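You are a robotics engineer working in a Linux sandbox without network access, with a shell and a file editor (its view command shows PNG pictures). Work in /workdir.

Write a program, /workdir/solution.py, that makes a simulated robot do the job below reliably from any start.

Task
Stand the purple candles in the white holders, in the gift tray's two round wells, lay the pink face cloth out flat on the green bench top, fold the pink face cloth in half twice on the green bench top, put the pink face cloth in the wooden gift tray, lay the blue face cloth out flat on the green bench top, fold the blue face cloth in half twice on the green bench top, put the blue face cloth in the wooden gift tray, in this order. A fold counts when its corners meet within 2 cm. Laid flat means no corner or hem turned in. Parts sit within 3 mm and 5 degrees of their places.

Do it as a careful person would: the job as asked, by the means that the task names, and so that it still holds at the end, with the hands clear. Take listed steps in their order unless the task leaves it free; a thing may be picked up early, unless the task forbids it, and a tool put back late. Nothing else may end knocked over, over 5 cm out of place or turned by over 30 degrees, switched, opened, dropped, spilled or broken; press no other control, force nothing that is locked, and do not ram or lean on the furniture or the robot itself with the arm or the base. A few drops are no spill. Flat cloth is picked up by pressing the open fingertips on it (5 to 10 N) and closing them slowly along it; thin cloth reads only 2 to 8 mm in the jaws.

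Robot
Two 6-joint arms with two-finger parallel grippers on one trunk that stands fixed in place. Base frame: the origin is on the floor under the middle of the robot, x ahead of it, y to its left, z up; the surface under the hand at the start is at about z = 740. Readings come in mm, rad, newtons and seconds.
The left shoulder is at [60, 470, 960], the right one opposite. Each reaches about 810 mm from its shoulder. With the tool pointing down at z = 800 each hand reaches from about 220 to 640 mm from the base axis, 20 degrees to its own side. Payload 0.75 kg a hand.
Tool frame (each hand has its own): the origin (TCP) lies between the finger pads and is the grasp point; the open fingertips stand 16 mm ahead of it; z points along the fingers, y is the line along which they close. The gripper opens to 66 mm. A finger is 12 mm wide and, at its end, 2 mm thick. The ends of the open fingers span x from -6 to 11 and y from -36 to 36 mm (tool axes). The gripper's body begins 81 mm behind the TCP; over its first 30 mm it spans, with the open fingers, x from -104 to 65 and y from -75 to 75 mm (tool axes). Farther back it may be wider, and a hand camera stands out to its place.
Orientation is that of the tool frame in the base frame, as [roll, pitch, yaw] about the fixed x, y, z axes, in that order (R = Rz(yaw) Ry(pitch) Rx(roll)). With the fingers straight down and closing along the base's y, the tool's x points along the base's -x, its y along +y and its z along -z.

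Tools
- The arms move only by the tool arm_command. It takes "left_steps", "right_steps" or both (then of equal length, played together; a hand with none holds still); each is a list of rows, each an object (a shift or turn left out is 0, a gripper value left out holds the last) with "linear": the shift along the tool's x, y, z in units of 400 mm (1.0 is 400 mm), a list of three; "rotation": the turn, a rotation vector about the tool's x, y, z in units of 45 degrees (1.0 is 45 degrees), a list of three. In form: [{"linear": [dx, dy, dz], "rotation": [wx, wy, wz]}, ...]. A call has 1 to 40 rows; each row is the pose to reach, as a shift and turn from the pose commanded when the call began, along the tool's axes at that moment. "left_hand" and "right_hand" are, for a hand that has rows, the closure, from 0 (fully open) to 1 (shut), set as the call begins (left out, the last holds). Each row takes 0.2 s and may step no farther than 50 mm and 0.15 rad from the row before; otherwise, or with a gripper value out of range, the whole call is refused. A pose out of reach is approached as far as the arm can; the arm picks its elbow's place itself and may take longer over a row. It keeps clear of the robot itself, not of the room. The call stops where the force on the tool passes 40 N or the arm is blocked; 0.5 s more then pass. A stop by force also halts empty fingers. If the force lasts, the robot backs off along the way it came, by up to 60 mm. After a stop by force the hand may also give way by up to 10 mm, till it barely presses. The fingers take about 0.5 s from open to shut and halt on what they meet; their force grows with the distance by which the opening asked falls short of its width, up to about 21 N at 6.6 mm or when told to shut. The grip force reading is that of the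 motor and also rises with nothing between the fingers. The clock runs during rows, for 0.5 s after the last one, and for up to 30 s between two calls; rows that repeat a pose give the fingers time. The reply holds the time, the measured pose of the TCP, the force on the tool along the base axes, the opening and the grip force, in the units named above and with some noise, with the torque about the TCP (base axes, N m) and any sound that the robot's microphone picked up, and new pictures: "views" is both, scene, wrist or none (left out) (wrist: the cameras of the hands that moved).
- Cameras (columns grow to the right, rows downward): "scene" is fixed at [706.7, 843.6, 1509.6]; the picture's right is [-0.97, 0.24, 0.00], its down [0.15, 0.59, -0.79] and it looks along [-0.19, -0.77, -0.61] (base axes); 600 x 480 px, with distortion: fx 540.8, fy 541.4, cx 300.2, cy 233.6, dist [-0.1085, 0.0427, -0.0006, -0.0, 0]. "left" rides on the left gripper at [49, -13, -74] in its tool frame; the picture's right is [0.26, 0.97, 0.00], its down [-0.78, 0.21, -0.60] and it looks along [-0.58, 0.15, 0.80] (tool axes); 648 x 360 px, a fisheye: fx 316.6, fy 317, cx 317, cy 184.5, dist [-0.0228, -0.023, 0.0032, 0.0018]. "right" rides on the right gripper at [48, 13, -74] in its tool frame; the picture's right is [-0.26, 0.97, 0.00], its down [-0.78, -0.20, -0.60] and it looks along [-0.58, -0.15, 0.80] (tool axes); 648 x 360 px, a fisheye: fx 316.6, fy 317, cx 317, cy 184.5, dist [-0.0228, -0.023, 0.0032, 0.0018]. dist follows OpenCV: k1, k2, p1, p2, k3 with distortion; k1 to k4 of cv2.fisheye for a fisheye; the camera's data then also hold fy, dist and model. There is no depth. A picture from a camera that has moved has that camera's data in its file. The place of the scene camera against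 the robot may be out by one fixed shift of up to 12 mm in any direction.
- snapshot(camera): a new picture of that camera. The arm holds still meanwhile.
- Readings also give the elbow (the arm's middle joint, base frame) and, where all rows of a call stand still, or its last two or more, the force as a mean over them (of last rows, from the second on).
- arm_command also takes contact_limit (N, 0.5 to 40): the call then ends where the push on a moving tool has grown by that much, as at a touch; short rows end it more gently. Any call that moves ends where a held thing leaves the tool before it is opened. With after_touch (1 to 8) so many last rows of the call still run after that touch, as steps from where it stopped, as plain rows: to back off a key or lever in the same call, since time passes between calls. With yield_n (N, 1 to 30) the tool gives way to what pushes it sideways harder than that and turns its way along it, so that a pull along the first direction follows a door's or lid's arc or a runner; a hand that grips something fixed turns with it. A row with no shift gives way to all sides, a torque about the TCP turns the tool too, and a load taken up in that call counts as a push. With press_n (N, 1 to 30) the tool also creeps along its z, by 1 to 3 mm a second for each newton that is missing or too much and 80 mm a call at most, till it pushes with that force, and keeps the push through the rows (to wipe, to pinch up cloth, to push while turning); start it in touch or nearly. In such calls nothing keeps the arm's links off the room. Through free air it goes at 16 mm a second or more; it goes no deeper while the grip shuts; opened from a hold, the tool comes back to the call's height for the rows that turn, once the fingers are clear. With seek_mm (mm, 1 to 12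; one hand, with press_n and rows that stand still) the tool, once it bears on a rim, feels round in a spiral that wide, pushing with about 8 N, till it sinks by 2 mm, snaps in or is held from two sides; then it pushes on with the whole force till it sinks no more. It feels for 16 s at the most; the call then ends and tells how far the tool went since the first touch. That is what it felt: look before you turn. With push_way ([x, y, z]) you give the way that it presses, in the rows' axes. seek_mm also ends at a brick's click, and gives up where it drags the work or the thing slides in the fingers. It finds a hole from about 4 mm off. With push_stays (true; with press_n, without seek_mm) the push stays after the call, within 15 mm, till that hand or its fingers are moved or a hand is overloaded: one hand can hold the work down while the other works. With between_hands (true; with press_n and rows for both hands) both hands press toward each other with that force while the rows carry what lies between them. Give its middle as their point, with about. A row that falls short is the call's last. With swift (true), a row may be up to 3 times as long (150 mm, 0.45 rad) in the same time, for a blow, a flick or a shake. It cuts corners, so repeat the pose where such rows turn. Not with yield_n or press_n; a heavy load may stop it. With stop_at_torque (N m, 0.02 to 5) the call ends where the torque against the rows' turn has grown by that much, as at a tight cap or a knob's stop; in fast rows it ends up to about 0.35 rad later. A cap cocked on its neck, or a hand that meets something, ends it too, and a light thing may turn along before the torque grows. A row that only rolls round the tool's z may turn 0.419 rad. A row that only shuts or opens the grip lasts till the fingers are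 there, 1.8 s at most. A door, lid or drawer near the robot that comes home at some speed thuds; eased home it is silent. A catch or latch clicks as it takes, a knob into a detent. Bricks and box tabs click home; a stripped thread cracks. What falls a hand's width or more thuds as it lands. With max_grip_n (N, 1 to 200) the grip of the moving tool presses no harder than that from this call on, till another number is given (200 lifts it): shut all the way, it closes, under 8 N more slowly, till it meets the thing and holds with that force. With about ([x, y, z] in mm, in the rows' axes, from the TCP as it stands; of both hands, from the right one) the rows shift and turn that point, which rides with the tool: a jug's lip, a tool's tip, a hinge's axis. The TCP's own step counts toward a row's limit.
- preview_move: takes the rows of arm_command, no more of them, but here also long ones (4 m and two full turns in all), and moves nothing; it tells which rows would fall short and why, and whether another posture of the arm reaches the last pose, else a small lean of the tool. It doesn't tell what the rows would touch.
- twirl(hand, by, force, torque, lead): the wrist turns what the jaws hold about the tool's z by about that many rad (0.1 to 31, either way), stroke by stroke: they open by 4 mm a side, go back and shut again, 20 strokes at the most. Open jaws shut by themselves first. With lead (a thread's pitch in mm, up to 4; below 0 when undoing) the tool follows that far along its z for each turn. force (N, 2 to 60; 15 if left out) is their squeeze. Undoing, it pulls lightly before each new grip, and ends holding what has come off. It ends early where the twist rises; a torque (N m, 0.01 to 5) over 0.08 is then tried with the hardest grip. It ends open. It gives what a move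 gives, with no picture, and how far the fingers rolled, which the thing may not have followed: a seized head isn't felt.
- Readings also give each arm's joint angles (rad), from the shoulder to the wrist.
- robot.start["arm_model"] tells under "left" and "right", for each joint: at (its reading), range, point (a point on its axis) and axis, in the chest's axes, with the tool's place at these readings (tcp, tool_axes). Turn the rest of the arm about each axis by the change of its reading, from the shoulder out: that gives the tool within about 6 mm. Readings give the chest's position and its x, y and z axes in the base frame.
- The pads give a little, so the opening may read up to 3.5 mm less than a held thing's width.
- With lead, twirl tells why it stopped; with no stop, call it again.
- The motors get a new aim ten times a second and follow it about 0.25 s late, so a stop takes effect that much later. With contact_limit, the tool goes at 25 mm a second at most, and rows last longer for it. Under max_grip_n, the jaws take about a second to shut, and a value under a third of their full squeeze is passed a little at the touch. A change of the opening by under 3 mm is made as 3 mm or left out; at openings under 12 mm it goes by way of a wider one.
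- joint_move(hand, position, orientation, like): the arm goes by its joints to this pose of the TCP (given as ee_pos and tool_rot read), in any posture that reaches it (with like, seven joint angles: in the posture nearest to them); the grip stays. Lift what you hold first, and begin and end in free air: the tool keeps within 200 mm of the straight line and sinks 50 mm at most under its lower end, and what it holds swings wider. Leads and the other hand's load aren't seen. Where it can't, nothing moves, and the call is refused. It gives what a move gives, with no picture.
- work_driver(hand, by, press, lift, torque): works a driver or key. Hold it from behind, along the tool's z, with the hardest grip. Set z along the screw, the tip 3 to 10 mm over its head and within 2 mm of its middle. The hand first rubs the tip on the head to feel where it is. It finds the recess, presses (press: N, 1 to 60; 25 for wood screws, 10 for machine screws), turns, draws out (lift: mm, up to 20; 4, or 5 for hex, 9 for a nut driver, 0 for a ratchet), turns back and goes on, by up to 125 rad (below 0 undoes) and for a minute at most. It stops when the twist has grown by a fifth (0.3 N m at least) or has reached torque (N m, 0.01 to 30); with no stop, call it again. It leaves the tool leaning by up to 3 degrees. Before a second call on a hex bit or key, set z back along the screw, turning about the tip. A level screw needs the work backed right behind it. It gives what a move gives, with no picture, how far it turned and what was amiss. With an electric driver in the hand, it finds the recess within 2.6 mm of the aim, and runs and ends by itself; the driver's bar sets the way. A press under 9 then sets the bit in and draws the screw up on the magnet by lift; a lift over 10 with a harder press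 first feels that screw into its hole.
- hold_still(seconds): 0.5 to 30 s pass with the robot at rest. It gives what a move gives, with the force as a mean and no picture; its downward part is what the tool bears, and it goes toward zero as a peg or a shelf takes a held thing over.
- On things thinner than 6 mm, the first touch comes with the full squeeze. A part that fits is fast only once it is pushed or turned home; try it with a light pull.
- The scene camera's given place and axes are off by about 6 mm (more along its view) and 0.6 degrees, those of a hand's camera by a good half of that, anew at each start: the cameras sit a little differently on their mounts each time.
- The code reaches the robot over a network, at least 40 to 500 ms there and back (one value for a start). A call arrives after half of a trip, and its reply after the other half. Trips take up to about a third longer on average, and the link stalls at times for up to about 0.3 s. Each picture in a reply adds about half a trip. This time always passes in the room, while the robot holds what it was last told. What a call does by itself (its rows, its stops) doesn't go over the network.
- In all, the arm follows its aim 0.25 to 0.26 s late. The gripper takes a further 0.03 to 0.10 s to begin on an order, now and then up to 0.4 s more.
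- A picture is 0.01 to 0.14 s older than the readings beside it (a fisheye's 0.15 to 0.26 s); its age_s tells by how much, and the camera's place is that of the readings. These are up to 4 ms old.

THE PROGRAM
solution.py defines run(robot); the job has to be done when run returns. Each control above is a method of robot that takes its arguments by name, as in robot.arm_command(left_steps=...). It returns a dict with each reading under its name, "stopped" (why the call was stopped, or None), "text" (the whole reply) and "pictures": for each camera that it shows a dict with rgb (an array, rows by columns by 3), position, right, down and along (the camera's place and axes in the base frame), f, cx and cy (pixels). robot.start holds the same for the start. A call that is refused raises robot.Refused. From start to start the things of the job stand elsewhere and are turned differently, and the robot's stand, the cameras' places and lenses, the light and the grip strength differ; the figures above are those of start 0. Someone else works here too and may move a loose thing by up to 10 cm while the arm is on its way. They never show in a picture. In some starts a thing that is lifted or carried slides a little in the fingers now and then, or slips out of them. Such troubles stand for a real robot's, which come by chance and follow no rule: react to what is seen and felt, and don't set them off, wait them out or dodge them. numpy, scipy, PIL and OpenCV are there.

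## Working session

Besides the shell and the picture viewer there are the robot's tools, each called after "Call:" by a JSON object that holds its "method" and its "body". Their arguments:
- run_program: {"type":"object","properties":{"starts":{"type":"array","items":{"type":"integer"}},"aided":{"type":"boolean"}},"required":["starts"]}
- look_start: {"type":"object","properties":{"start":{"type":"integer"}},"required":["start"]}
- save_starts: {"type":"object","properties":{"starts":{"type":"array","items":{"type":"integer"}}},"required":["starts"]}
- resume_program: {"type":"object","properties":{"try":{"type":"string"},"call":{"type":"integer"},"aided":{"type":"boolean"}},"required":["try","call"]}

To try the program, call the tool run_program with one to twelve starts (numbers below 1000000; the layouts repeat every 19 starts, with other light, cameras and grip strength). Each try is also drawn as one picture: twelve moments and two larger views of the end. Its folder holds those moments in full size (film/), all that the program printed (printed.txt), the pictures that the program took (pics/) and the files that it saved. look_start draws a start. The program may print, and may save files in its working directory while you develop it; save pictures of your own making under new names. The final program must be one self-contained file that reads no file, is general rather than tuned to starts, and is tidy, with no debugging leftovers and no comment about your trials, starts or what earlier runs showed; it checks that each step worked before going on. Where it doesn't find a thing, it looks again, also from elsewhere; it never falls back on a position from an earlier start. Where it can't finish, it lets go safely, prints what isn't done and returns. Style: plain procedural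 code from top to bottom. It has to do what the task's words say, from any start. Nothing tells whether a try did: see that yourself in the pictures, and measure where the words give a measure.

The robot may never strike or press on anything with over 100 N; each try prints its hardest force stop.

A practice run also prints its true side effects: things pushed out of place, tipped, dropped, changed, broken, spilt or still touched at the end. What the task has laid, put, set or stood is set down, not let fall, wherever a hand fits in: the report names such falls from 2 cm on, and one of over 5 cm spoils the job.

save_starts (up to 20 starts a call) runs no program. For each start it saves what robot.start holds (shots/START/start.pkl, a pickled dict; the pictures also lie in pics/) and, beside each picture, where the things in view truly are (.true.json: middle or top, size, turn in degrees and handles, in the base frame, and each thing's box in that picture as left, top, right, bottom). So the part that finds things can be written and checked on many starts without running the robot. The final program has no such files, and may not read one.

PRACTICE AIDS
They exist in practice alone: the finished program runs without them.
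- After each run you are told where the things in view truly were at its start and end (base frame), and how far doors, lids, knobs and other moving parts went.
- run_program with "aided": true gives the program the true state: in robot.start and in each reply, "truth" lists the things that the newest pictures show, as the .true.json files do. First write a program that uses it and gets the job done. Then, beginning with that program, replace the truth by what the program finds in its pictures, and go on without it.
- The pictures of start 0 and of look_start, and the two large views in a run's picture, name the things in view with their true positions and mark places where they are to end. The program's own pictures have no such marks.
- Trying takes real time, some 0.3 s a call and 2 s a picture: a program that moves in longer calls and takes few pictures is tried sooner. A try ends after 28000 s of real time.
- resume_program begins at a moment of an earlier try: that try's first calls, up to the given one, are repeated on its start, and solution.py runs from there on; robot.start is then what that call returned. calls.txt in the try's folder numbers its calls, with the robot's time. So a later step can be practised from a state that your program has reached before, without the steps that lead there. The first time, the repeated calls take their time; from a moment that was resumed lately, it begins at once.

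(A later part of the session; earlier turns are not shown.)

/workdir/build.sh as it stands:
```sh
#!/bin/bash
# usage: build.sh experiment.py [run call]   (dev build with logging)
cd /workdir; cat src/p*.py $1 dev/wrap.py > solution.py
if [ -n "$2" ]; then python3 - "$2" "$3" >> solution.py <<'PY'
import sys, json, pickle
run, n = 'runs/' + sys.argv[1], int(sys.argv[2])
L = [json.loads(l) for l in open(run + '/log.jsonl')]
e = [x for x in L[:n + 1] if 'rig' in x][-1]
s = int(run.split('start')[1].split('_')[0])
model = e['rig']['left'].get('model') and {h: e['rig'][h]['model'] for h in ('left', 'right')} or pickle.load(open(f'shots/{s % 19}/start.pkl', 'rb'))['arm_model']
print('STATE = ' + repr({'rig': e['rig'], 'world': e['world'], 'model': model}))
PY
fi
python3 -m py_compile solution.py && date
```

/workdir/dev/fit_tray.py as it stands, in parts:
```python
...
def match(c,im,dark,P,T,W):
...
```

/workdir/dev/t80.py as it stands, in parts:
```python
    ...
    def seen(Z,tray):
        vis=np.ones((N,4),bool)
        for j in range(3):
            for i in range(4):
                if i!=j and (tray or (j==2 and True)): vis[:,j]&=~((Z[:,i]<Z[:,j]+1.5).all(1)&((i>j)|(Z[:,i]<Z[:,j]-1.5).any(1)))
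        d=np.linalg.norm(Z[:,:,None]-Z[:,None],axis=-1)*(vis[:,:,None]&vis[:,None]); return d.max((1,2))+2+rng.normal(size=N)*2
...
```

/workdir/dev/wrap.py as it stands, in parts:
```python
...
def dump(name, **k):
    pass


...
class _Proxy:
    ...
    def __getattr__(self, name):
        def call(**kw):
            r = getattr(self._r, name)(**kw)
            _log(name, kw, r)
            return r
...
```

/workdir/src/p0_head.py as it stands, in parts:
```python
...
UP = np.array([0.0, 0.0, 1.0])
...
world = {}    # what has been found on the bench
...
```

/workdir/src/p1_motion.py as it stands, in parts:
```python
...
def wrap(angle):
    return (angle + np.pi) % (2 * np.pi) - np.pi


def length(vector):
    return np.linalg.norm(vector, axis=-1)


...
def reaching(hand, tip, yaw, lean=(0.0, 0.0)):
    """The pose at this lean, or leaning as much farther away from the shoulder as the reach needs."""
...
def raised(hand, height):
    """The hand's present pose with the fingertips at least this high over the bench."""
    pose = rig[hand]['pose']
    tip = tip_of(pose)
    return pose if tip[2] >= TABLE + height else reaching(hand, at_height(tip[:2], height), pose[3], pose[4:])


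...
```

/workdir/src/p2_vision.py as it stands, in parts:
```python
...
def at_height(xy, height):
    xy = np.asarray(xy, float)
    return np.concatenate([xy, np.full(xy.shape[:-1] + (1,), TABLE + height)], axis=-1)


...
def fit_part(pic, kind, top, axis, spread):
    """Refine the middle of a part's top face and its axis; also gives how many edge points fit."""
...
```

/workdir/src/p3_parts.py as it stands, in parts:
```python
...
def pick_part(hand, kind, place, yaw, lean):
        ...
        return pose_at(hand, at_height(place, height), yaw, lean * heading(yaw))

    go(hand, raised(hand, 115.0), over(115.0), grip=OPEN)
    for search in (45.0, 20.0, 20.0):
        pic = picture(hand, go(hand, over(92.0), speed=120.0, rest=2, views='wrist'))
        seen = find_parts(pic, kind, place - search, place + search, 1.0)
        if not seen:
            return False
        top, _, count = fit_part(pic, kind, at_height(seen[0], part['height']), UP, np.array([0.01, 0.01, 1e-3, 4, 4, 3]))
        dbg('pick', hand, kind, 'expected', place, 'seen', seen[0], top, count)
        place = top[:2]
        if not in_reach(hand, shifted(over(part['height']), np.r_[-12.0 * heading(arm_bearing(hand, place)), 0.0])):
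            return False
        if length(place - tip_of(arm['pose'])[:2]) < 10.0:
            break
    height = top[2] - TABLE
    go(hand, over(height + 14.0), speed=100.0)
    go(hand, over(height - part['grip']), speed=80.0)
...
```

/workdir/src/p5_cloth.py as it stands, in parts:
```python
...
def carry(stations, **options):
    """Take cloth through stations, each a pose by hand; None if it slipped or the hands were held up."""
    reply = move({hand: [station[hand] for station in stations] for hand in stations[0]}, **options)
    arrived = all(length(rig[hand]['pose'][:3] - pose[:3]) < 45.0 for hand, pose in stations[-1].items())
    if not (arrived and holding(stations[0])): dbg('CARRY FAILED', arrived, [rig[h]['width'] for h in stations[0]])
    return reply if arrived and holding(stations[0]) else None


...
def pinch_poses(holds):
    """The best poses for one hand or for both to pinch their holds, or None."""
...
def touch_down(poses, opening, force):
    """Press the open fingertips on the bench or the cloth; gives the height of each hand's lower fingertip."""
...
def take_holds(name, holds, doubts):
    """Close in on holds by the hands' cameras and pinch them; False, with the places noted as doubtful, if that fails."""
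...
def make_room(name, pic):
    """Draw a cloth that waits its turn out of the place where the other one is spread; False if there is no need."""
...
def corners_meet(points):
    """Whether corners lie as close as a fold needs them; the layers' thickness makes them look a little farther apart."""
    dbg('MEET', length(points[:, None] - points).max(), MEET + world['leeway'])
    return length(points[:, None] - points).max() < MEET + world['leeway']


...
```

```bash
cd /workdir; cat src/p5_cloth.py
```

```text
# ---------------------------------------------------------------- taking hold of cloth

def hull_of(pose):
    return pose[:3] + HULL @ tool_axes(pose).T


def can_take(hand, pose):
    """Whether the hand reaches a pose, clear of its stand, the tray, the candles and what stands beside the bench."""
    points = hull_of(pose)
    local = to_tray(points)
    least = np.select([points[:, 0] < STAND_FRONT + 16.0, length(local[:, None, :2] - WELLS).min(axis=1) < 50.0,
                       np.all(np.abs(local[:, :2]) < TRAY_HALF + 12.0, axis=1),
                       np.abs(points[:, 1] - world['bench'][:, 1].mean()) > np.ptp(world['bench'][:, 1]) / 2 + 45.0],
                      [135.0, 88.0, TRAY_HEIGHT + 8.0, 80.0], 15.0)
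    return np.all(local[:, 2] > least) and abs(pose[3] - arm_bearing(hand, pose)) < 2.6 and in_reach(hand, pose)


def clears_arm(pose, other, other_pose):
    """Whether a hand in this pose keeps away from the other arm."""
    arm = rig[other]['shoulder'] + np.linspace(0.0, 0.85, 12)[:, None] * wrist_offset(other, other_pose)
    return length(hull_of(pose)[:, None, :2] - arm[:, :2]).min() > 110.0


def holding(hands):
    return all(0.4 < rig[hand]['width'] < 22.0 for hand in hands)


def carry(stations, **options):
    """Take cloth through stations, each a pose by hand; None if it slipped or the hands were held up."""
    reply = move({hand: [station[hand] for station in stations] for hand in stations[0]}, **options)
    arrived = all(length(rig[hand]['pose'][:3] - pose[:3]) < 45.0 for hand, pose in stations[-1].items())
    if not (arrived and holding(stations[0])): dbg('CARRY FAILED', arrived, [rig[h]['width'] for h in stations[0]])
    return reply if arrived and holding(stations[0]) else None


def pressing(hands, force):
    way = np.mean([rig[hand]['sent_axes'].T @ -UP for hand in hands], axis=0)
    return {'press_n': force, 'push_way': way.tolist()}


def let_go_of_cloth(hands, opening=40.0):
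    stay(hands, 2, grip=opening)
    move({hand: [raised(hand, 60.0)] for hand in hands})


def look_at_holds(name, holds, poses, look):
    """Bring the hands, turned as in poses, over their holds and correct these; gives the hands that don't see theirs."""
    back, past, search = look
    paths = {}
    for hand, pose in poses.items():
        view = backed(shifted(pose, at_height(holds[hand]['place'] + past * heading(pose[3]), 0.0) - tip_of(pose)), back)
        view = reaching(hand, tip_of(view), view[3], view[4:])
        paths[hand] = [raised(hand, 130.0), shifted(view, UP * 25.0), view] if look == FAR_LOOK else [view]
    reply = move(paths, speed=200.0 if look == FAR_LOOK else 140.0, grip=30.0, rest=2, views='wrist')
    return [hand for hand in holds if not sight_hold(picture(hand, reply), name, holds[hand], search)]


def pinch_ways(hand, hold, swings, wanted_lean):
    """The cost, the lean and the pose of each way in which a hand can pinch a hold across its first side."""
    (along, inward), ways = hold['sides'][0], []
    tip = at_height(hold['place'] + hold['inset'] * along + 8.0 * inward, 0.0)
    for swing, lean in itertools.product(swings, np.arange(-0.6, 0.86, 0.06)):
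        pose = rolled_pose(hand, tip, bearing(along) + swing, lean, 0.08 * inward)
        if in_reach(hand, backed(pose, 100.0)) and can_take(hand, shifted(pose, UP * -4.0)):
            ways.append((abs(np.sin(swing)) + abs(lean - wanted_lean), lean, pose))
    return ways


def hand_extent(lean):
    """How far a hand stands out from its fingertips in the direction in which it faces."""
    return max(104.0 * np.cos(lean) - 100.0 * np.sin(lean), 50.0 - 216.0 * np.sin(lean))


def pinch_poses(holds):
    """The best poses for one hand or for both to pinch their holds, or None."""
    if len(holds) == 1:
        (hand, hold), = holds.items()
        ways = [way for choice in (hold, other_side(hold))
                for way in pinch_ways(hand, choice, (0.0, 0.5, -0.5, np.pi, np.pi + 0.5, np.pi - 0.5), 0.0)]
        return {hand: min(ways, key=lambda way: way[0])[2]} if ways else None
    spacing = length(holds['left']['place'] - holds['right']['place']) - sum(hold['inset'] for hold in holds.values())
    ways = itertools.product(*(pinch_ways(hand, holds[hand], (0.0, 0.25, -0.25, 0.5, -0.5), 0.24) for hand in HANDS))
    for left, right in sorted(ways, key=lambda pair: pair[0][0] + pair[1][0]):
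        if (hand_extent(left[1]) + hand_extent(right[1]) + 20.0 < spacing
                and clears_arm(left[2], 'right', right[2]) and clears_arm(right[2], 'left', left[2])):
            return {'left': left[2], 'right': right[2]}
    return None


def touch_down(poses, opening, force):
    """Press the open fingertips on the bench or the cloth; gives the height of each hand's lower fingertip."""
    hands = list(poses)
    move({hand: [raised(hand, 32.0)] + [shifted(pose, UP * height) for height in (28.0, 11.0, 0.0)]
          for hand, pose in poses.items()}, speed=[120.0, 140.0, 100.0, 40.0], grip=opening)
    stay(hands, 6, **pressing(hands, force))
    return {hand: tip_of(rig[hand]['pose'])[2] - abs(rig[hand]['axes'][2, 1]) * opening / 2 - TABLE for hand in hands}


def pinch(poses):
    """Pinch up cloth; gives the hands that come away empty."""
    hands, heights = list(poses), touch_down(poses, 40.0, 6.5)
    stay(hands, 4, grip=0.0, **pressing(hands, 6.5))
    for hand in hands: dbg('pinched', hand, poses[hand], 'z %.1f' % heights[hand], tip_of(rig[hand]['pose']) - tip_of(poses[hand]), 'B', 'W', rig[hand]['width'])
    empty = [hand for hand in hands if not holding([hand])]
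    if empty:
        let_go_of_cloth(hands)
    return empty


def take_holds(name, holds, doubts):
    """Close in on holds by the hands' cameras and pinch them; False, with the places noted as doubtful, if that fails."""
    places, poses = {hand: hold['place'] for hand, hold in holds.items()}, pinch_poses(holds)
    for look in (FAR_LOOK, NEAR_LOOK):
        unseen = look_at_holds(name, holds, poses, look)
        poses = pinch_poses(holds)
        if unseen or poses is None:
            dbg('NOT SIGHTED' if poses else 'NO POSES')
            doubts += [(places[hand], 0.3 if unseen or len(holds) == 1 else 0.55) for hand in unseen or holds]
            return False
    empty = pinch(poses)
    doubts += [(places[hand], 0.6) for hand in empty]
    return not empty


def scoop(hand, name, corner, layers, lean, force, steps):
    """Grip all layers of a folded cloth's side edge by a near corner; False if the fingers haven't got them all.

    Each step tells how far the lower finger has slid under the edge, and how far inward and above it the upper one is.
    """
    inward, forward = corner['sides'][0]
    view = {hand: rolled_pose(hand, at_height(corner['place'], 0.0), bearing(forward), lean, 0.45 * inward)}
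    if any(look_at_holds(name, {hand: corner}, view, look) for look in (FAR_LOOK, NEAR_LOOK)):
        return False
    edge = edge_hold(corner['place'] + corner['inset'] * forward, (forward, inward))

    def jaws(under, gap, rise):
        tip = at_height(edge['place'] + (under + gap / 2) * inward, rise / 2)
        return rolled_pose(hand, tip, bearing(forward), lean, np.arctan2(rise, gap) * inward), np.hypot(gap, rise)

    if look_at_holds(name, {hand: edge}, {hand: jaws(*steps[0])[0]}, NEAR_LOOK):
        return False
    first, widest = jaws(*steps[0])
    lowest = touch_down({hand: first}, widest, force)[hand]
    for step in steps[1:]:
        pose, opening = jaws(*step)
        go(hand, shifted(pose, UP * np.clip(lowest, -5.0, 5.0)), speed=25.0, grip=opening, rest=1, **pressing([hand], force))
    stay([hand], 4, grip=0.0, **pressing([hand], force))
    dbg('scooped', hand, 'z %.1f depth %.1f' % (lowest, (tip_of(rig[hand]['pose'])[:2] - edge['place']) @ inward), 'W', rig[hand]['width'], 'lean %.2f' % lean)
    if holding([hand]) and rig[hand]['width'] > 1.6 * layers:
        return True
    go(hand, shifted(first, UP * 8.0), speed=50.0, grip=widest)
    return False


# ---------------------------------------------------------------- laying a cloth out flat

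def work_line():
    """The y of a flat cloth's middle: beside the tray, where the candles don't hide its edge from the scene camera."""
    candle = from_tray(np.r_[WELLS[1], PARTS['candle']['floor'] + PARTS['candle']['height']])
    ray = candle - world['eye']
    hidden = candle[1] + ray[1] * (TABLE - candle[2]) / ray[2]
    return max(world['tray'][1] + TRAY_HALF[1] + 36.0, hidden + 40.0, -168.0) + CLOTH / 2


def drag_out(hand):
    """Let the cloth hang from one hand and draw it out along the bench; gives the doubt about the place let go."""
    start, thin = max(world['tray'][1] + TRAY_HALF[1] + 55.0, -45.0), rig[hand]['width'] < THIN
    end = min(start + 355.0, world['bench'][1, 1] - 40.0) if hand == 'left' else start + 150.0
    pose = rig[hand]['pose']
    lifted = [raised(hand, 190.0 if pose[1] > start - 100.0 else 340.0), reaching(hand, at_height([385.0, start + 60.0], 375.0), 0.0)]
    drawn = [reaching(hand, at_height([385.0, y], height), 0.0)
             for y, height in ((start, 360.0), ((start + end) / 2, 185.0), (end, 10.0))]
    if carry([{hand: pose} for pose in lifted], speed=200.0):
        carry([{hand: pose} for pose in drawn], speed=170.0)
    let_go_of_cloth([hand], 50.0)
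    return [(rig[hand]['pose'][:2], 0.65 if thin else 0.45)]


def facing_pair(middle, height, spacing):
    """Poses of both hands that hold a hem across the robot's front."""
    lean = next(lean for lean in np.arange(0.25 if height > 100.0 else 0.15, 1.5, 0.05) if 2 * hand_extent(lean) + 20.0 < spacing)
    return {hand: reaching(hand, at_height(middle + [0.0, SIDE[hand] * spacing / 2], height),
                           -SIDE[hand] * np.pi / 2, np.array([0.0, -SIDE[hand] * lean])) for hand in HANDS}


def lay_down(holds):
    """Let the cloth hang between both hands and lay it down toward the robot; gives the doubts about the places let go."""
    full, corners = CLOTH - 35.0, [SIDE[hand] for hand in HANDS if holds[hand]['inset'] > 0.0]
    gap, near = length(tip_of(rig['left']['pose']) - tip_of(rig['right']['pose'])), 304.0
    trust = {hand: 0.6 if rig[hand]['width'] < THIN else 0.35 for hand in HANDS}
    spacing = min(full, gap + (15.0 if len(corners) == 2 else 3.0))
    across = work_line() + sum(corners) * (full - spacing) / 2
    across = next((y for y in across + np.arange(0.0, 150.0, 10.0)
                   if can_take('right', facing_pair(np.array([near, y]), 6.0, spacing)['right'])), across + 150.0)
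    top = 280.0 if len(corners) == 2 else 340.0
    start, hung = {hand: raised(hand, 50.0) for hand in HANDS}, facing_pair(np.array([470.0, across]), top, spacing)
    stations = [start]
    for share in (0.25, 0.5, 0.75):
        poses = {hand: start[hand] + share * (hung[hand] - start[hand]) for hand in HANDS}
        line = tip_of(poses['left']) - tip_of(poses['right'])
        stations.append({hand: shifted(poses[hand], SIDE[hand] * unit(line) * (gap - length(line)) / 2) for hand in HANDS})
    way = [facing_pair(np.array([x, across]), height, spacing)
           for x, height in ((610.0, top), (470.0, 160.0), (near + 37.0, 40.0), (near, 6.0))]
    if not (carry(stations + [hung], speed=170.0) and carry(way[:1], rest=1) and carry(way[1:], speed=150.0)):
        return free_hands()
    let_go_of_cloth(HANDS)
    return [(rig[hand]['pose'][:2], trust[hand]) for hand in HANDS]


def free_hands():
    """After a move that went wrong: lay down what still hangs from a hand, and open both."""
    high = [hand for hand in HANDS if holding([hand]) and tip_of(rig[hand]['pose'])[2] > TABLE + 45.0]
    shut = [hand for hand in HANDS if rig[hand]['width'] < 22.0 and hand not in high[:1]]
    if shut:
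        let_go_of_cloth(shut)
    if not high:
        return []
    park([hand for hand in HANDS if hand != high[0]])
    return drag_out(high[0])


def hem_holds(outline, corners):
    """Pairs of holds along a stretch of the outline that begins at a corner, each with its merit."""
    pairs = []
    for first, second in itertools.permutations(corners, 2):
        line = second['place'] - first['place']
        facing = min(first['sides'][0][0] @ unit(line), -second['sides'][1][0] @ unit(line))
        if 0.75 * CLOTH < length(line) < CLOTH + 18.0 and facing > 0.8:
            pairs.append((1.5 * first['merit'] * second['merit'] * facing, first, other_side(second)))
    for corner, way in itertools.product(corners, (1, -1)):
        run = straight_run(outline, corner['index'], way)
        span = min(length(run[-1] - corner['place']) - 18.0, CLOTH - 20.0)
        if span > 135.0:
            index = np.abs(length(run - corner['place']) - span).argmin()
            point = edge_hold(run[index], side_of(run[index - 20] - run[index], -way))
            pairs.append((0.9 * corner['merit'] * span / CLOTH, corner if way == 1 else other_side(corner), point))
    return pairs


def spread_out(name, outline, both_hands, doubts):
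    """One move toward a flat cloth: lay it down by a hem if both hands can take one, else draw it out by a corner."""
    corners = outline_corners(outline)
    for corner in corners:
        corner['merit'] *= np.prod([trust for place, trust in doubts if length(corner['place'] - place) < 38.0])
        corner['merit'] *= 1.0 if on_bench(corner['place'], -20.0) else 0.3
    options = [(merit, dict(zip(HANDS, holds))) for merit, *pair in hem_holds(outline, corners) if both_hands
               for holds in (pair, pair[::-1]) if merit > 0.33
               and unit(holds[0]['place'] - holds[1]['place'])[1] > -0.35]
    options.sort(key=lambda option: -option[0] - 0.01 * unit(option[1]['left']['place'] - option[1]['right']['place'])[1])
    toward_camera = unit(world['eye'][:2] - outline.mean(axis=0))
    corners.sort(key=lambda corner: -corner['merit'] * (1.0 + 0.3 * unit(corner['place'] - outline.mean(axis=0)) @ toward_camera))
    options += [(corner['merit'], {hand: corner}) for hand in HANDS for corner in corners]
    for merit, holds in options:
        if pinch_poses(holds):
            dbg('PLAN', '%.2f' % merit, {h: (x['place'], x['inset']) for h, x in holds.items()})
            if take_holds(name, holds, doubts):
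                doubts[:] = lay_down(holds) if len(holds) == 2 else drag_out(*holds)
            return len(holds)
    raise GiveUp('the %s face cloth is out of reach' % name)


def make_room(name, pic):
    """Draw a cloth that waits its turn out of the place where the other one is spread; False if there is no need."""
    outline = cloth_outline(pic, name)
    if outline is None:
        return False
    inside = np.minimum(575.0 - outline[:, 0], work_line() + CLOTH / 2 + 30.0 - outline[:, 1])
    index = inside.argmax()
    holds = {'left': edge_hold(outline[index], side_of(outline[(index + 6) % len(outline)] - outline[index - 6], 1))}
    if inside[index] < 0.0 or not pinch_poses(holds):
        return False
    dbg('MAKE ROOM', outline[index], inside[index])
    if take_holds(name, holds, []):
        goal = np.array([640.0, world['bench'][1, 1] - 90.0])
        carry([{'left': pose} for pose in (raised('left', 120.0), *(reaching('left', at_height(goal, height), 0.0) for height in (120.0, 35.0)))])
        let_go_of_cloth(['left'])
    return True


# ---------------------------------------------------------------- folding and packing

def look_down_on(name, corners, layers, foot=0.0):
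    """Look from right above at near corners of a folded cloth; gives the corners of the layers that show at each."""
    paths = {}
    for hand, corner in corners.items():
        yaw = bearing(corner['sides'][0][1]) - 0.9 * SIDE[hand]
        tip = at_height(corner['place'] + turned([10.0, 13.0 * SIDE[hand]], yaw), 100.0)
        paths[hand] = [raised(hand, 100.0), reaching(hand, tip, yaw, -0.12 * heading(yaw))]
    reply = move(paths, speed=170.0, grip=OPEN, rest=2, views='wrist')
    return {hand: layer_corners(picture(hand, reply), name, corner, layers, foot) for hand, corner in corners.items()}


def lowest_corner(points):
    """Of the corners that two layers show, that of the lower one."""
    return points[length(points - points[0]).argmax()]


def corners_meet(points):
    """Whether corners lie as close as a fold needs them; the layers' thickness makes them look a little farther apart."""
    dbg('MEET', length(points[:, None] - points).max(), MEET + world['leeway'])
    return length(points[:, None] - points).max() < MEET + world['leeway']


def correction(hand):
    """What to add to a hand's aim (forward, left), by how its first folds so far came to lie."""
    return -sum(world['misses'][hand], np.zeros(2)) / (len(world['misses'][hand]) + 2.5)


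def note_miss(hand, miss):
    dbg('MISS', hand, miss, 'with', correction(hand))
    if length(miss) < 35.0:
        world['misses'][hand].append(np.clip(miss, -14.0, 14.0) - correction(hand))


def far_corners(shape):
    return {hand: corner_of(shape, 1, SIDE[hand], 17.0) for hand in HANDS}


def fold_once(name, shape):
    """Bring the far corners onto the near ones with both hands; False unless they are then seen to meet.

    Drawing the cloth taut first tells how much of it went into the fingers. The upper half is laid a little slack,
    as it becomes the inner one in the second fold, which takes up less cloth.
    """
    holds, (forward, left) = far_corners(shape), shape['axes']
    if not take_holds(name, holds, []):
        return False
    tell(name, 'pinched')
    goals = {hand: corner_of(shape, -1, SIDE[hand], hold['inset']) for hand, hold in holds.items()}
    extra = {hand: 2.0 * np.clip(rig[hand]['width'], 2.0, 4.5) - 10.0 - 1.5 * SIDE[hand] for hand in HANDS}
    taut = {hand: reaching(hand, at_height(tip_of(rig[hand]['pose'])[:2] + 18.0 * forward, 9.0), rig[hand]['pose'][3],
                           rig[hand]['pose'][4:]) for hand in HANDS}
    if carry([taut], speed=60.0) is None:
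        return False
    starts = {hand: rig[hand]['pose'] for hand in HANDS}
    tell(name, 'taut')
    for hand, goal in goals.items():
        goal['place'] += holds[hand]['place'] - far_corners(shape)[hand]['place'] + 38.0 * forward

    def station(share, height, twist=0.0, slack=0.0):
        poses = {}
        for hand, goal in goals.items():
            start, tip, along = starts[hand], tip_of(starts[hand])[:2], goal['sides'][0][0]
            gathered = np.clip(CLOTH - (tip - goal['place']) @ forward, 8.0, 42.0)
            end = (goal['place'] + goal['inset'] * along + (gathered + extra[hand]) * forward
                   + slack * (26.5 * along - 4.0 * left) + correction(hand) @ shape['axes'])
            yaw = start[3] + min(1.0, 2 * share) * wrap(bearing(along) - start[3])
            poses[hand] = reaching(hand, at_height(tip * (1 - share) + end * share, height), yaw - SIDE[hand] * twist,
                                   start[4:] * (1 - share) + 0.28 * heading(yaw) * share)
        return poses

    arc = [(0.06, 38.0), (0.25, 82.0), (0.5, 98.0, 0.1), (0.7, 86.0, 0.25), (0.83, 62.0, 0.35)]
    reply = carry([station(*step) for step in arc], speed=120.0, rest=2, views='wrist')
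    if reply is None:
        return False
    for hand, goal in goals.items():
        sight_hold(picture(hand, reply), name, goal, 26, 0.2, 0.7)
    tell(name, 'arc'); dbg('goals', [g['place'] for g in goals.values()], 'gathered', [round(CLOTH - (tip_of(starts[h])[:2] - g['place']) @ forward) for h, g in goals.items()])
    if carry([station(0.96, 28.0, 0.0, 1.0), station(1.0, 13.0, 0.0, 1.0)], speed=60.0, rest=1) is None:
        return False
    tell(name, 'down')
    let_go_of_cloth(HANDS, 30.0)
    seen = look_down_on(name, goals, 2)
    tell(name, 'look1')
    for hand, points in seen.items():
        note_miss(hand, shape['axes'] @ (points[0] - lowest_corner(points)) - OFFSETS[hand])
    return all([corners_meet(points) for points in seen.values()])


def fold_again(name, shape):
    """Draw the strip to the left and turn its left half over like a page; False unless all corners are seen to meet."""
    hand, lean, held = 'left', 0.15, corner_of(shape, -1, 1, 38.0)
    if not scoop(hand, name, held, 2, lean, 5.5, [(-9.0, 45.0, 6.5)]):
        return False
    tip, span, inset = tip_of(rig[hand]['pose'])[:2], CLOTH - 33.0, held['inset']

    def page(place, height, roll, axis, twist=0.0):
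        yaw = bearing(axis) - np.pi / 2 - twist
        return {hand: rolled_pose(hand, at_height(place, height), yaw, lean - 0.5 * twist, roll * axis)}

    x, axis = max(tip[0], 350.0), heading(np.pi / 2 - 0.07)
    nearest = next((y for y in np.arange(0.0, 200.0, 5.0) if in_reach(hand, page([x, y], 25.0, 0.5, axis)[hand])), 200.0)
    start = np.array([x, max(nearest + span - 15.0, world['tray'][1] + 215.0 + span, tip[1] + 25.0)])
    reply = carry([{hand: shifted(rig[hand]['pose'], UP * 14.0)}, page(start, 20.0, -0.45, axis)], speed=120.0, rest=1, views='scene')
    if reply is None:
        return False
    start, forward = tip_of(rig[hand]['pose'])[:2], turned(axis, -np.pi / 2)
    corner = {'place': start - span * axis - inset * forward, 'sides': [(axis, forward), (forward, axis)], 'inset': inset}
    sight_hold(picture('scene', reply), name, corner, 60, 0.3)
    tell(name, 'dragged')
    dbg('tail', corner['place'], 'W', rig[hand]['width'], 'tip', tip_of(rig[hand]['pose']))
    watch = {'right': dict(corner)}
    lower = look_down_on(name, watch, 2)['right']
    tell(name, 'before'); dbg('lower', lower[0], lowest_corner(lower))
    park(['right'])

    def station(share, height, roll, twist=0.0, back=0.0):
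        line = start - corner['place']
        along = turned(unit(line), np.arcsin(inset / length(line)))
        end = corner['place'] + (inset + 11.0) * forward + 29.5 * axis
        return page(start + share * (end - start) - back * forward, height, roll, along, twist)

    arc = [(0.06, 42.0, -0.3), (0.25, 78.0, -0.1), (0.5, 92.0, 0.2, 0.1, 9.0), (0.66, 84.0, 0.35, 0.2, 17.0),
           (0.8, 66.0, 0.4, 0.3, 24.0)]
    reply = carry([station(*step) for step in arc], speed=120.0, rest=2, views='wrist')
    if reply is None:
        return False
    sight_hold(picture(hand, reply), name, corner, 22, 0.2, 0.55)
    tell(name, 'arc2')
    if carry([station(0.94, 46.0, 0.45, 0.0, 4.0), station(1.0, 36.0, 0.45)], speed=60.0, rest=1) is None:
        return False
    dbg('fold 2 at', tip_of(rig[hand]['pose']), 'W', rig[hand]['width'], 'edge', corner['place'])
    stay([hand], 2, grip=58.0)
    go(hand, station(1.08, 60.0, 0.4)[hand], station(1.1, 90.0, 0.3)[hand], speed=80.0)
    park([hand])
    upper = look_down_on(name, watch, 4)['right']
    tell(name, 'look2'); dbg('upper', upper[0], lowest_corner(upper))
    return corners_meet(np.vstack([lower, upper, lowest_corner(lower) + PUSHED_IN @ np.array([forward, axis])]))


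def put_in_tray(name, shape):
    """Carry the folded cloth by its open edge and lay it in the tray; False if it didn't get there."""
    find_tray(picture('scene'))
    hand, corner, (forward, inward) = 'right', corner_of(shape, -1, -1, 42.0), shape['axes']
    rise = [(8.0, 22.0, 0.75), (32.0, 68.0, 0.7), (62.0, 117.0, 0.7), (62.0, 165.0, 0.7)]
    way = [(48.0, 165.0, 0.7), (43.0, 117.0, 0.7), (3.0, 72.0, 0.56), (-28.0, 38.0, 0.42), (-42.0, 22.0, 0.42)]
    yaw = world['tray'][2]

    def lifted(inside, height, roll, lean):
        tip = at_height(corner['place'] + corner['inset'] * forward + inside * inward, height)
        return rolled_pose(hand, tip, bearing(forward), lean, roll * inward)

    def station(across, height, roll, lean):
        tip = from_tray([SPOTS[name] + 8.0 - shape['sides'][0] / 2 + corner['inset'], across, height])
        return rolled_pose(hand, tip, yaw, lean, roll * heading(yaw + np.pi / 2))

    def reaches(lean):
        poses = [lifted(45.0 + inside, height, roll, lean) for inside, height, roll in [(-15.0, 10.0, 0.37)] + rise]
        return all(in_reach(hand, pose) for pose in poses + [station(*step, lean) for step in way])

    lean = next(filter(reaches, np.arange(-0.2, 0.7, 0.05)), 0.7)
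    if not scoop(hand, name, corner, 4, lean, 6.0, [(-9.0, 49.0, 24.0), (12.0, 28.0, 23.0), (25.0, 15.0, 16.0)]):
        return False
    tell(name, 'scooped')
    depth = (tip_of(rig[hand]['pose'])[:2] - corner['place']) @ inward
    up = [{hand: lifted(depth + inside, height, roll, lean)} for inside, height, roll in rise]
    down = [{hand: station(*step, lean)} for step in way]
    if not (carry(up[:2], speed=80.0, rest=2) and carry(up[2:] + down[:1], speed=120.0, rest=2)
            and carry(down[1:], speed=80.0, rest=1)):
        return False
    stay([hand], 2, grip=34.0)
    go(hand, station(-58.0, 50.0, 0.37, lean), station(-72.0, 100.0, 0.4, lean), speed=80.0)
    return True


def take_out(shape):
    """Pinch a cloth in the tray by its uppermost corner and draw it out on the bench again."""
    tip = at_height(corner_of(shape, -1, -1, 0.0)['place'] + [30.0, 42.0] @ shape['axes'], 18.0)
    go('right', raised('right', 110.0), reaching('right', tip + UP * 90.0, world['tray'][2]))
    touch_down({'right': reaching('right', tip, world['tray'][2])}, 62.0, 7.0)
    stay(['right'], 7, grip=0.0, max_grip_n=7.0, **pressing(['right'], 7.0))
    stay(['right'], 2, grip=0.0, max_grip_n=200.0)
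    dbg('take out', 'W', rig['right']['width'])
    return drag_out('right') if holding(['right']) else free_hands()
```

```bash
cd /workdir; cat src/p6_job.py
```

```text
# ---------------------------------------------------------------- the job

def has_shape(shape, folds):
    """Whether an outline is that of a cloth that lies flat (0 folds) or is folded once or twice."""
    sides, tolerance, misfit = SHAPES[folds]
    return np.abs(shape['sides'] - sides).max() < tolerance and shape['misfit'] < misfit + 1.5 * world['leeway']


def find_cloth(name):
    """A picture that shows the cloth, and its outline there."""
    for pic in pictures_of_bench():
        outline = cloth_outline(pic, name)
        if outline is not None:
            return pic, outline
    raise GiveUp('the %s face cloth is nowhere to be seen' % name)


def shape_in_tray(name, pic):
    """The rectangle of a cloth that has its middle in the tray, else None."""
    outline = cloth_outline(pic, name, 18.0)
    if outline is None or np.any(np.abs(to_tray(at_height(outline.mean(axis=0), 0.0))[:2]) > TRAY_HALF):
        return None
    beyond = (np.abs(to_tray(at_height(outline, 0.0))[:, :2]) - TRAY_HALF).max()
    return {**rectangle(outline, heading(world['tray'][2])), 'beyond': beyond}


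def lies_packed(name, shape):
    """Whether a cloth lies within the tray's walls, still neatly folded."""
    dbg('in tray', shape['sides'], 'misfit %.0f beyond %.0f' % (shape['misfit'], shape['beyond']), to_tray(at_height(shape['middle'], 0.0))[:2] - [SPOTS[name], 0.0])
    if not (has_shape(shape, 3) and shape['beyond'] < 5.0 + 2.0 * world['leeway']):
        return False
    points = look_down_on(name, {'right': corner_of(shape, -1, -1, 20.0)}, 4, TRAY_FLOOR)['right']
    tell(name, 'look3')
    return corners_meet(points)


def pack_cloth(name, waiting):
    """Lay a cloth out flat, fold it twice and put it in the tray; what doesn't come out well is done over."""
    folds, fumbles, doubts, widest, stale, shoves = 0, 0, [], 0.0, 0, 0
    for moves in range(MOVES):
        world['leeway'] = np.interp(moves, [20, 75], [0.0, 3.5])
        doubts += free_hands()
        pic, outline = find_cloth(name)
        tell(name, 'folds %d' % folds)
        if waiting and folds == 0 and shoves < 4 and make_room(waiting, pic):
            shoves += 1
            continue
        shape = shape_in_tray(name, pic)
        if shape is not None:
            if folds == 3 and lies_packed(name, shape):
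                return
            folds, doubts = 0, take_out(shape)
            continue
        shape = rectangle(outline)
        dbg('SHAPE', folds, shape['sides'], 'misfit %.0f area %.2f' % (shape['misfit'], area(outline) / CLOTH ** 2), shape['middle'], has_shape(shape, folds))
        if folds == 3 or fumbles == 3 or not has_shape(shape, folds):
            folds = 0
        if folds == 0 and not (fumbles < 3 and has_shape(shape, 0) and shape['axes'][0, 0] > 0.96 and pinch_poses(far_corners(shape))):
            fumbles, stale, widest = 0, 0 if area(outline) > 1.03 * widest else stale + 1, max(widest, area(outline))
            if spread_out(name, outline, stale < 2, doubts) == 1:
                stale, widest = 0, 0.0
            continue
        if folds == 0: dbg('VARIANTS', {'slack': 25})
        if folds == 2: dbg('SCOOPV', {'s3': 'D', 'grip3': 200, 'down': 0.9, 'up': 0.65})
        done = (fold_once, fold_again, put_in_tray)[folds](name, shape)
        folds, fumbles = (folds + 1, 0) if done else (folds, fumbles + 1)
        doubts, widest, stale = [], 0.0, 0
    raise GiveUp('the %s face cloth does not come out neatly' % name)


def look_over_tray():
    """With the hands clear, make sure that the candles and both cloths are in the tray."""
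    pic = picture('scene', park(views='scene'))
    find_tray(pic)
    for well in WELLS:
        place = from_tray(np.r_[well, 0.0])[:2]
        scores = part_scores(pic, 'candle', grid(place - 36.0, place + 37.0, 2.0), 2.0, PARTS['candle']['floor'] + 40.0, 22.0)
        dbg('candle score', scores[14:23, 14:23].max())
        if scores[14:23, 14:23].max() < 0.4:
            raise GiveUp('a candle does not show in its well')
    for name in SPOTS:
        if shape_in_tray(name, pic) is None:
            raise GiveUp('the %s face cloth does not show in the tray' % name)


def let_go_safely():
    """Set down what the hands hold and take them out of the way."""
    for hand in HANDS:
        if any(holds(hand, kind) for kind in PARTS):
            pose = rig[hand]['pose']
            go(hand, shifted(pose, UP * (TABLE + 10.0 - tip_of(pose)[2])), speed=25.0, contact_limit=7.0)
            let_go_of_part(hand)
    free_hands()
    park()


def run(robot):
    to_do = ['standing the candles in their holders in the wells', 'flattening, folding and packing the pink face cloth',
             'flattening, folding and packing the blue face cloth', 'the last look at the packed tray']
    set_up(robot)
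    try:
        survey()
        stand_candles()
        dbg('CANDLES DONE')
        to_do.pop(0)
        pack_cloth('pink', 'blue')
        dbg('PACKED pink')
        to_do.pop(0)
        pack_cloth('blue', None)
        dbg('PACKED blue')
        to_do.pop(0)
        look_over_tray()
        tell('pink', 'final'); tell('blue', 'final')
        print('The gift tray is packed.')
    except (GiveUp, robot.Refused) as problem:
        dbg('GAVE UP', problem)
        print('Stopped: %s. Not done: %s.' % (problem, '; '.join(to_do)))
        let_go_safely()
```

```bash
cd /workdir; python3 - <<'EOF'
import re
p='src/p5_cloth.py'; s=open(p).read()
s=s.replace("def make_room(name, pic):","def make_room(name, pic, doubts):")
s=s.replace("""    index = inside.argmax()
    holds = {'left': edge_hold""","""    index = (inside - sum(100.0 * (length(outline - place) < 30.0) for place, _ in doubts)).argmax()
    holds = {'left': edge_hold""")
s=s.replace("    if inside[index] < 0.0 or not pinch_poses(holds):","    if inside.max() < 0.0 or not pinch_poses(holds):")
s=s.replace("""    if take_holds(name, holds, []):
        goal = np.array([640.0, world['bench'][1, 1] - 90.0])
        carry([{'left': pose} for pose in (raised('left', 120.0), *(reaching('left', at_height(goal, height), 0.0) for height in (120.0, 35.0)))])
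""","""    if take_holds(name, holds, doubts):
        aside = [reaching('left', at_height([640.0, world['bench'][1, 1] - 90.0], height), 0.0) for height in (120.0, 35.0)]
        carry([{'left': pose} for pose in [raised('left', 120.0)] + aside])
""")
s=s.replace("""    hands, heights = list(poses), touch_down(poses, 40.0, 6.5)
""","""    hands = list(poses)
    touch_down(poses, 40.0, 6.5)
""")
s=s.replace(""", 'z %.1f' % heights[hand], tip_of""",""", 'z 0.0', tip_of""")
open(p,'w').write(s)
p='src/p6_job.py'; s=open(p).read()
s=s.replace("make_room(waiting, pic)","make_room(waiting, pic, doubts)")
open(p,'w').write(s)
p='dev/wrap.py'; s=open(p).read()
s=s.replace("""        def call(**kw):
""","""        def call(**kw):
            if _time.time() - _T0[0] > 7600: raise RuntimeError('practice time is over')
""")
open(p,'w').write(s)
EOF
cat > dev/strip.py <<'EOF'
"""Build the tidy solution from src/ (usage: strip.py OUT)."""
import ast, glob, re, sys
src = ''.join(open(f).read() for f in sorted(glob.glob('/workdir/src/p*.py')))
keep = [l for l in src.split('\n') if not re.match(r'\s*((if|for) .*: )?(dbg|tell|dump)\(', l)]
out = '\n'.join(keep).replace('all([corners_meet(points) for points in seen.values()])', 'all(corners_meet(points) for points in seen.values())')
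out = re.sub(r'\n{4,}', '\n\n\n', out).rstrip('\n') + '\n'
assert not re.search(r'\b(dbg|tell|dump)\(', out)


def is_dbg(n):
    if isinstance(n, ast.Expr) and isinstance(n.value, ast.Call) and getattr(n.value.func, 'id', '') in ('dbg', 'tell', 'dump'): return True
    return isinstance(n, (ast.If, ast.For)) and not n.orelse and all(is_dbg(b) for b in n.body)


tree = ast.parse(src.replace('all([corners_meet(points) for points in seen.values()])', 'all(corners_meet(points) for points in seen.values())'))
for n in ast.walk(tree):
    for f in ('body', 'orelse'):
        if isinstance(getattr(n, f, None), list): setattr(n, f, [b for b in getattr(n, f) if not is_dbg(b)])
assert ast.dump(tree) == ast.dump(ast.parse(out))
open(sys.argv[1], 'w').write(out)
L = out.split('\n')
print(len(L), 'lines; over 120:', sum(len(l) > 120 for l in L), 'over 130:', sum(len(l) > 130 for l in L), 'max', max(map(len, L)))
EOF
python3 dev/strip.py /tmp/tidy.py; python3 -m pyflakes /tmp/tidy.py 2>&1 | head; cat dev/mock.py | head -80
```

```text
1731 lines; over 120: 37 over 130: 5 max 135
python3.13: No module named pyflakes
"""dry run of cloth moves on an ideal robot without vision"""
import sys, json, numpy as np
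NS={}; src=open('/workdir/solution.py').read().split('# ======== development only')[0]; exec(compile(src,'sol','exec'),NS)
from scipy.spatial.transform import Rotation
from off import start_of, load
import traceback as _tb
NS.update(dbg=lambda *a:print('    ',a[-1]) if a[0]=='scooped' else None,tell=lambda *a:None,_CLK=[0],_tb=_tb)
class Bot:
    def __init__(s,start): s.start=start; s.r={k:v for k,v in start.items() if k!='pictures'}; s.t=0; s.Refused=Exception
    def hold_still(s,seconds): return s.r
    def arm_command(s,**k):
        s.r=dict(s.r,stopped=None)
        for h in ('left','right'):
            if h+'_steps' in k:
                rows=k[h+'_steps']; assert 1<=len(rows)<=40
                a=np.array([[0]*6]+[r['linear']+r['rotation'] for r in rows]); d=np.diff(a,axis=0)
                assert np.linalg.norm(d[:,:3],axis=1).max()*400<50,'step'; 
                q=Rotation.from_rotvec(a[:,3:]*np.pi/4); assert (q[:-1].inv()*q[1:]).magnitude().max()<0.15,'turn'
                R=NS['rig'][h]['sent_axes']; s.r[h+'_ee_pos']=np.array(s.r[h+'_ee_pos'])+R@a[-1,:3]*400
                s.r[h+'_tool_rot']=(Rotation.from_matrix(R)*q[-1]*Rotation.from_matrix(R).inv()*Rotation.from_euler('xyz',s.r[h+'_tool_rot'])).as_euler('xyz')
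                if h+'_hand' in k: s.r[h+'_width']=max(8.0,66*(1-k[h+'_hand']))
                n=len(rows)
        s.t+=0.2*n+0.8
        return s.r
def setup(run='029_start1',n=111):
    e=load('/workdir/runs/'+run)[n]; bot=Bot(start_of(int(run.split('start')[1]))); NS['set_up'](bot)
    NS['world'].update(tray=np.array(e['world']['tray']),bench=np.array(e['world']['bench']),filled=['candle']*2,eye=np.array([700,800,1500.]))
    NS['picture']=lambda *a:{}; NS['sight_hold']=lambda *a,**k:True; NS['PLAY']=NS['PLAY']*0
    old=NS['move']
    def move(paths,*a,**k):
        for h,ps in paths.items():
            for p in ps:
                w=NS['wrist_offset'](h,p)
                if np.linalg.norm(w)>600: print('   far',h,p.round(2),np.linalg.norm(w).round(),_tb.extract_stack()[-3].name,_tb.extract_stack()[-4].name)
        return old(paths,*a,**k)
    NS['move']=move
    return bot
sh=lambda m,s:{'middle':np.array(m,float),'axes':np.eye(2),'sides':np.array(s,float),'misfit':5}
if __name__=='__main__':
    for run,n in (('029_start1',111),('029_start8',156)):
        bot=setup(run,n); g=NS; g['world']['leeway']=0.0; g['find_tray']=lambda p:True
        g['layer_corners']=lambda pic,name,c,l,f: np.array([c['place'],c['place']+[2,3]])
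        for eye in ([700,800,1500.],[700,-900,1450.]):
            g['world']['eye']=np.array(eye); y=g['work_line'](); t=bot.t; g['park']()
            r=[g['fold_once']('pink',sh([411,y],[257,257]))]; g['park'](); t1=bot.t
            r+=[g['fold_again']('pink',sh([385,y],[129,265]))]; p=g['tip_of'](g['rig']['right']['pose']).round(); g['park'](); t2=bot.t
            r+=[g['put_in_tray']('pink',sh([385,p[1]+70],[132,132]))]; g['park'](); m=g['from_tray']([106,0,0])[:2]; r+=[g['lies_packed']('pink',dict(sh(m,[132,132]),beyond=0))]; g['park'](); t3=bot.t; g['take_out'](sh(m,[132,132]))
            print(round(y),r,p[:2],round(t1-t),round(t2-t1),round(t3-t2))
        t=bot.t
        for pic in g['pictures_of_bench'](): print(round(bot.t-t),end=' ')
        g['let_go_safely']()
```

```bash
cd /workdir; ./build.sh /dev/null; cd dev; python3 mock.py 2>&1 | tail -30; cat > undef.py <<'EOF'
"""poor man's pyflakes: undefined globals, unused locals and unused top-level names"""
import ast, sys, builtins, symtable
src=open(sys.argv[1]).read(); top=symtable.symtable(src,'s','exec')
defined={s.get_name() for s in top.get_symbols() if s.is_assigned() or s.is_imported() or s.is_namespace()}|set(dir(builtins))
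def walk(t):
    for s in t.get_symbols():
        if s.is_global() and s.is_referenced() and s.get_name() not in defined: print('undefined',t.get_name(),s.get_name())
    for c in t.get_children(): walk(c)
walk(top)
tree=ast.parse(src)
loads=lambda n:{x.id for x in ast.walk(n) if isinstance(x,ast.Name) and isinstance(x.ctx,ast.Load)}
for f in ast.walk(tree):
    if isinstance(f,ast.FunctionDef):
        st={x.id for x in ast.walk(f) if isinstance(x,ast.Name) and isinstance(x.ctx,ast.Store)}|{a.arg for a in f.args.args}
        u=st-loads(f)-{'_'}
        if u: print('unused',f.name,u)
print('unused top',defined-set(dir(builtins))-loads(tree))
EOF
python3 undef.py /tmp/tidy.py
```

```text
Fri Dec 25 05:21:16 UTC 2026
     lean 0.15
     lean -0.05
-34 [True, np.True_, True, np.True_] [321.  37.] 30 43 43
     lean 0.15
     lean -0.05
-2 [True, np.True_, True, np.True_] [321.  37.] 31 43 43
4 9 15 20 26 26      lean 0.15
     lean -0.05
61 [True, np.True_, True, np.True_] [321.  37.] 30 42 42
     lean 0.15
     lean -0.05
101 [True, np.True_, True, np.True_] [321.  37.] 31 42 42
4 9 15 20 26 26 unused pick_part {'count'}
unused take_holds {'doubts'}
unused top set()
```

```bash
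cd /workdir; python3 - <<'EOF'
p='src/p3_parts.py'; s=open(p).read()
s=s.replace("top, _, count = fit_part(pic, kind, at_height(seen[0], part['height']), UP, np.array([0.01, 0.01, 1e-3, 4, 4, 3]))","top = fit_part(pic, kind, at_height(seen[0], part['height']), UP, np.array([0.01, 0.01, 1e-3, 4, 4, 3]))[0]")
s=s.replace("'seen', seen[0], top, count)","'seen', seen[0], top)")
open(p,'w').write(s)
EOF
./build.sh /dev/null; python3 dev/strip.py /tmp/tidy.py; python3 dev/undef.py /tmp/tidy.py; cp -r src src_040; diff -r src_039 src | grep -c '^>'
```

```text
1731 lines; over 120: 36 over 130: 5 max 135
unused take_holds {'doubts'}
unused top set()
87
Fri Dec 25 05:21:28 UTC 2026
```

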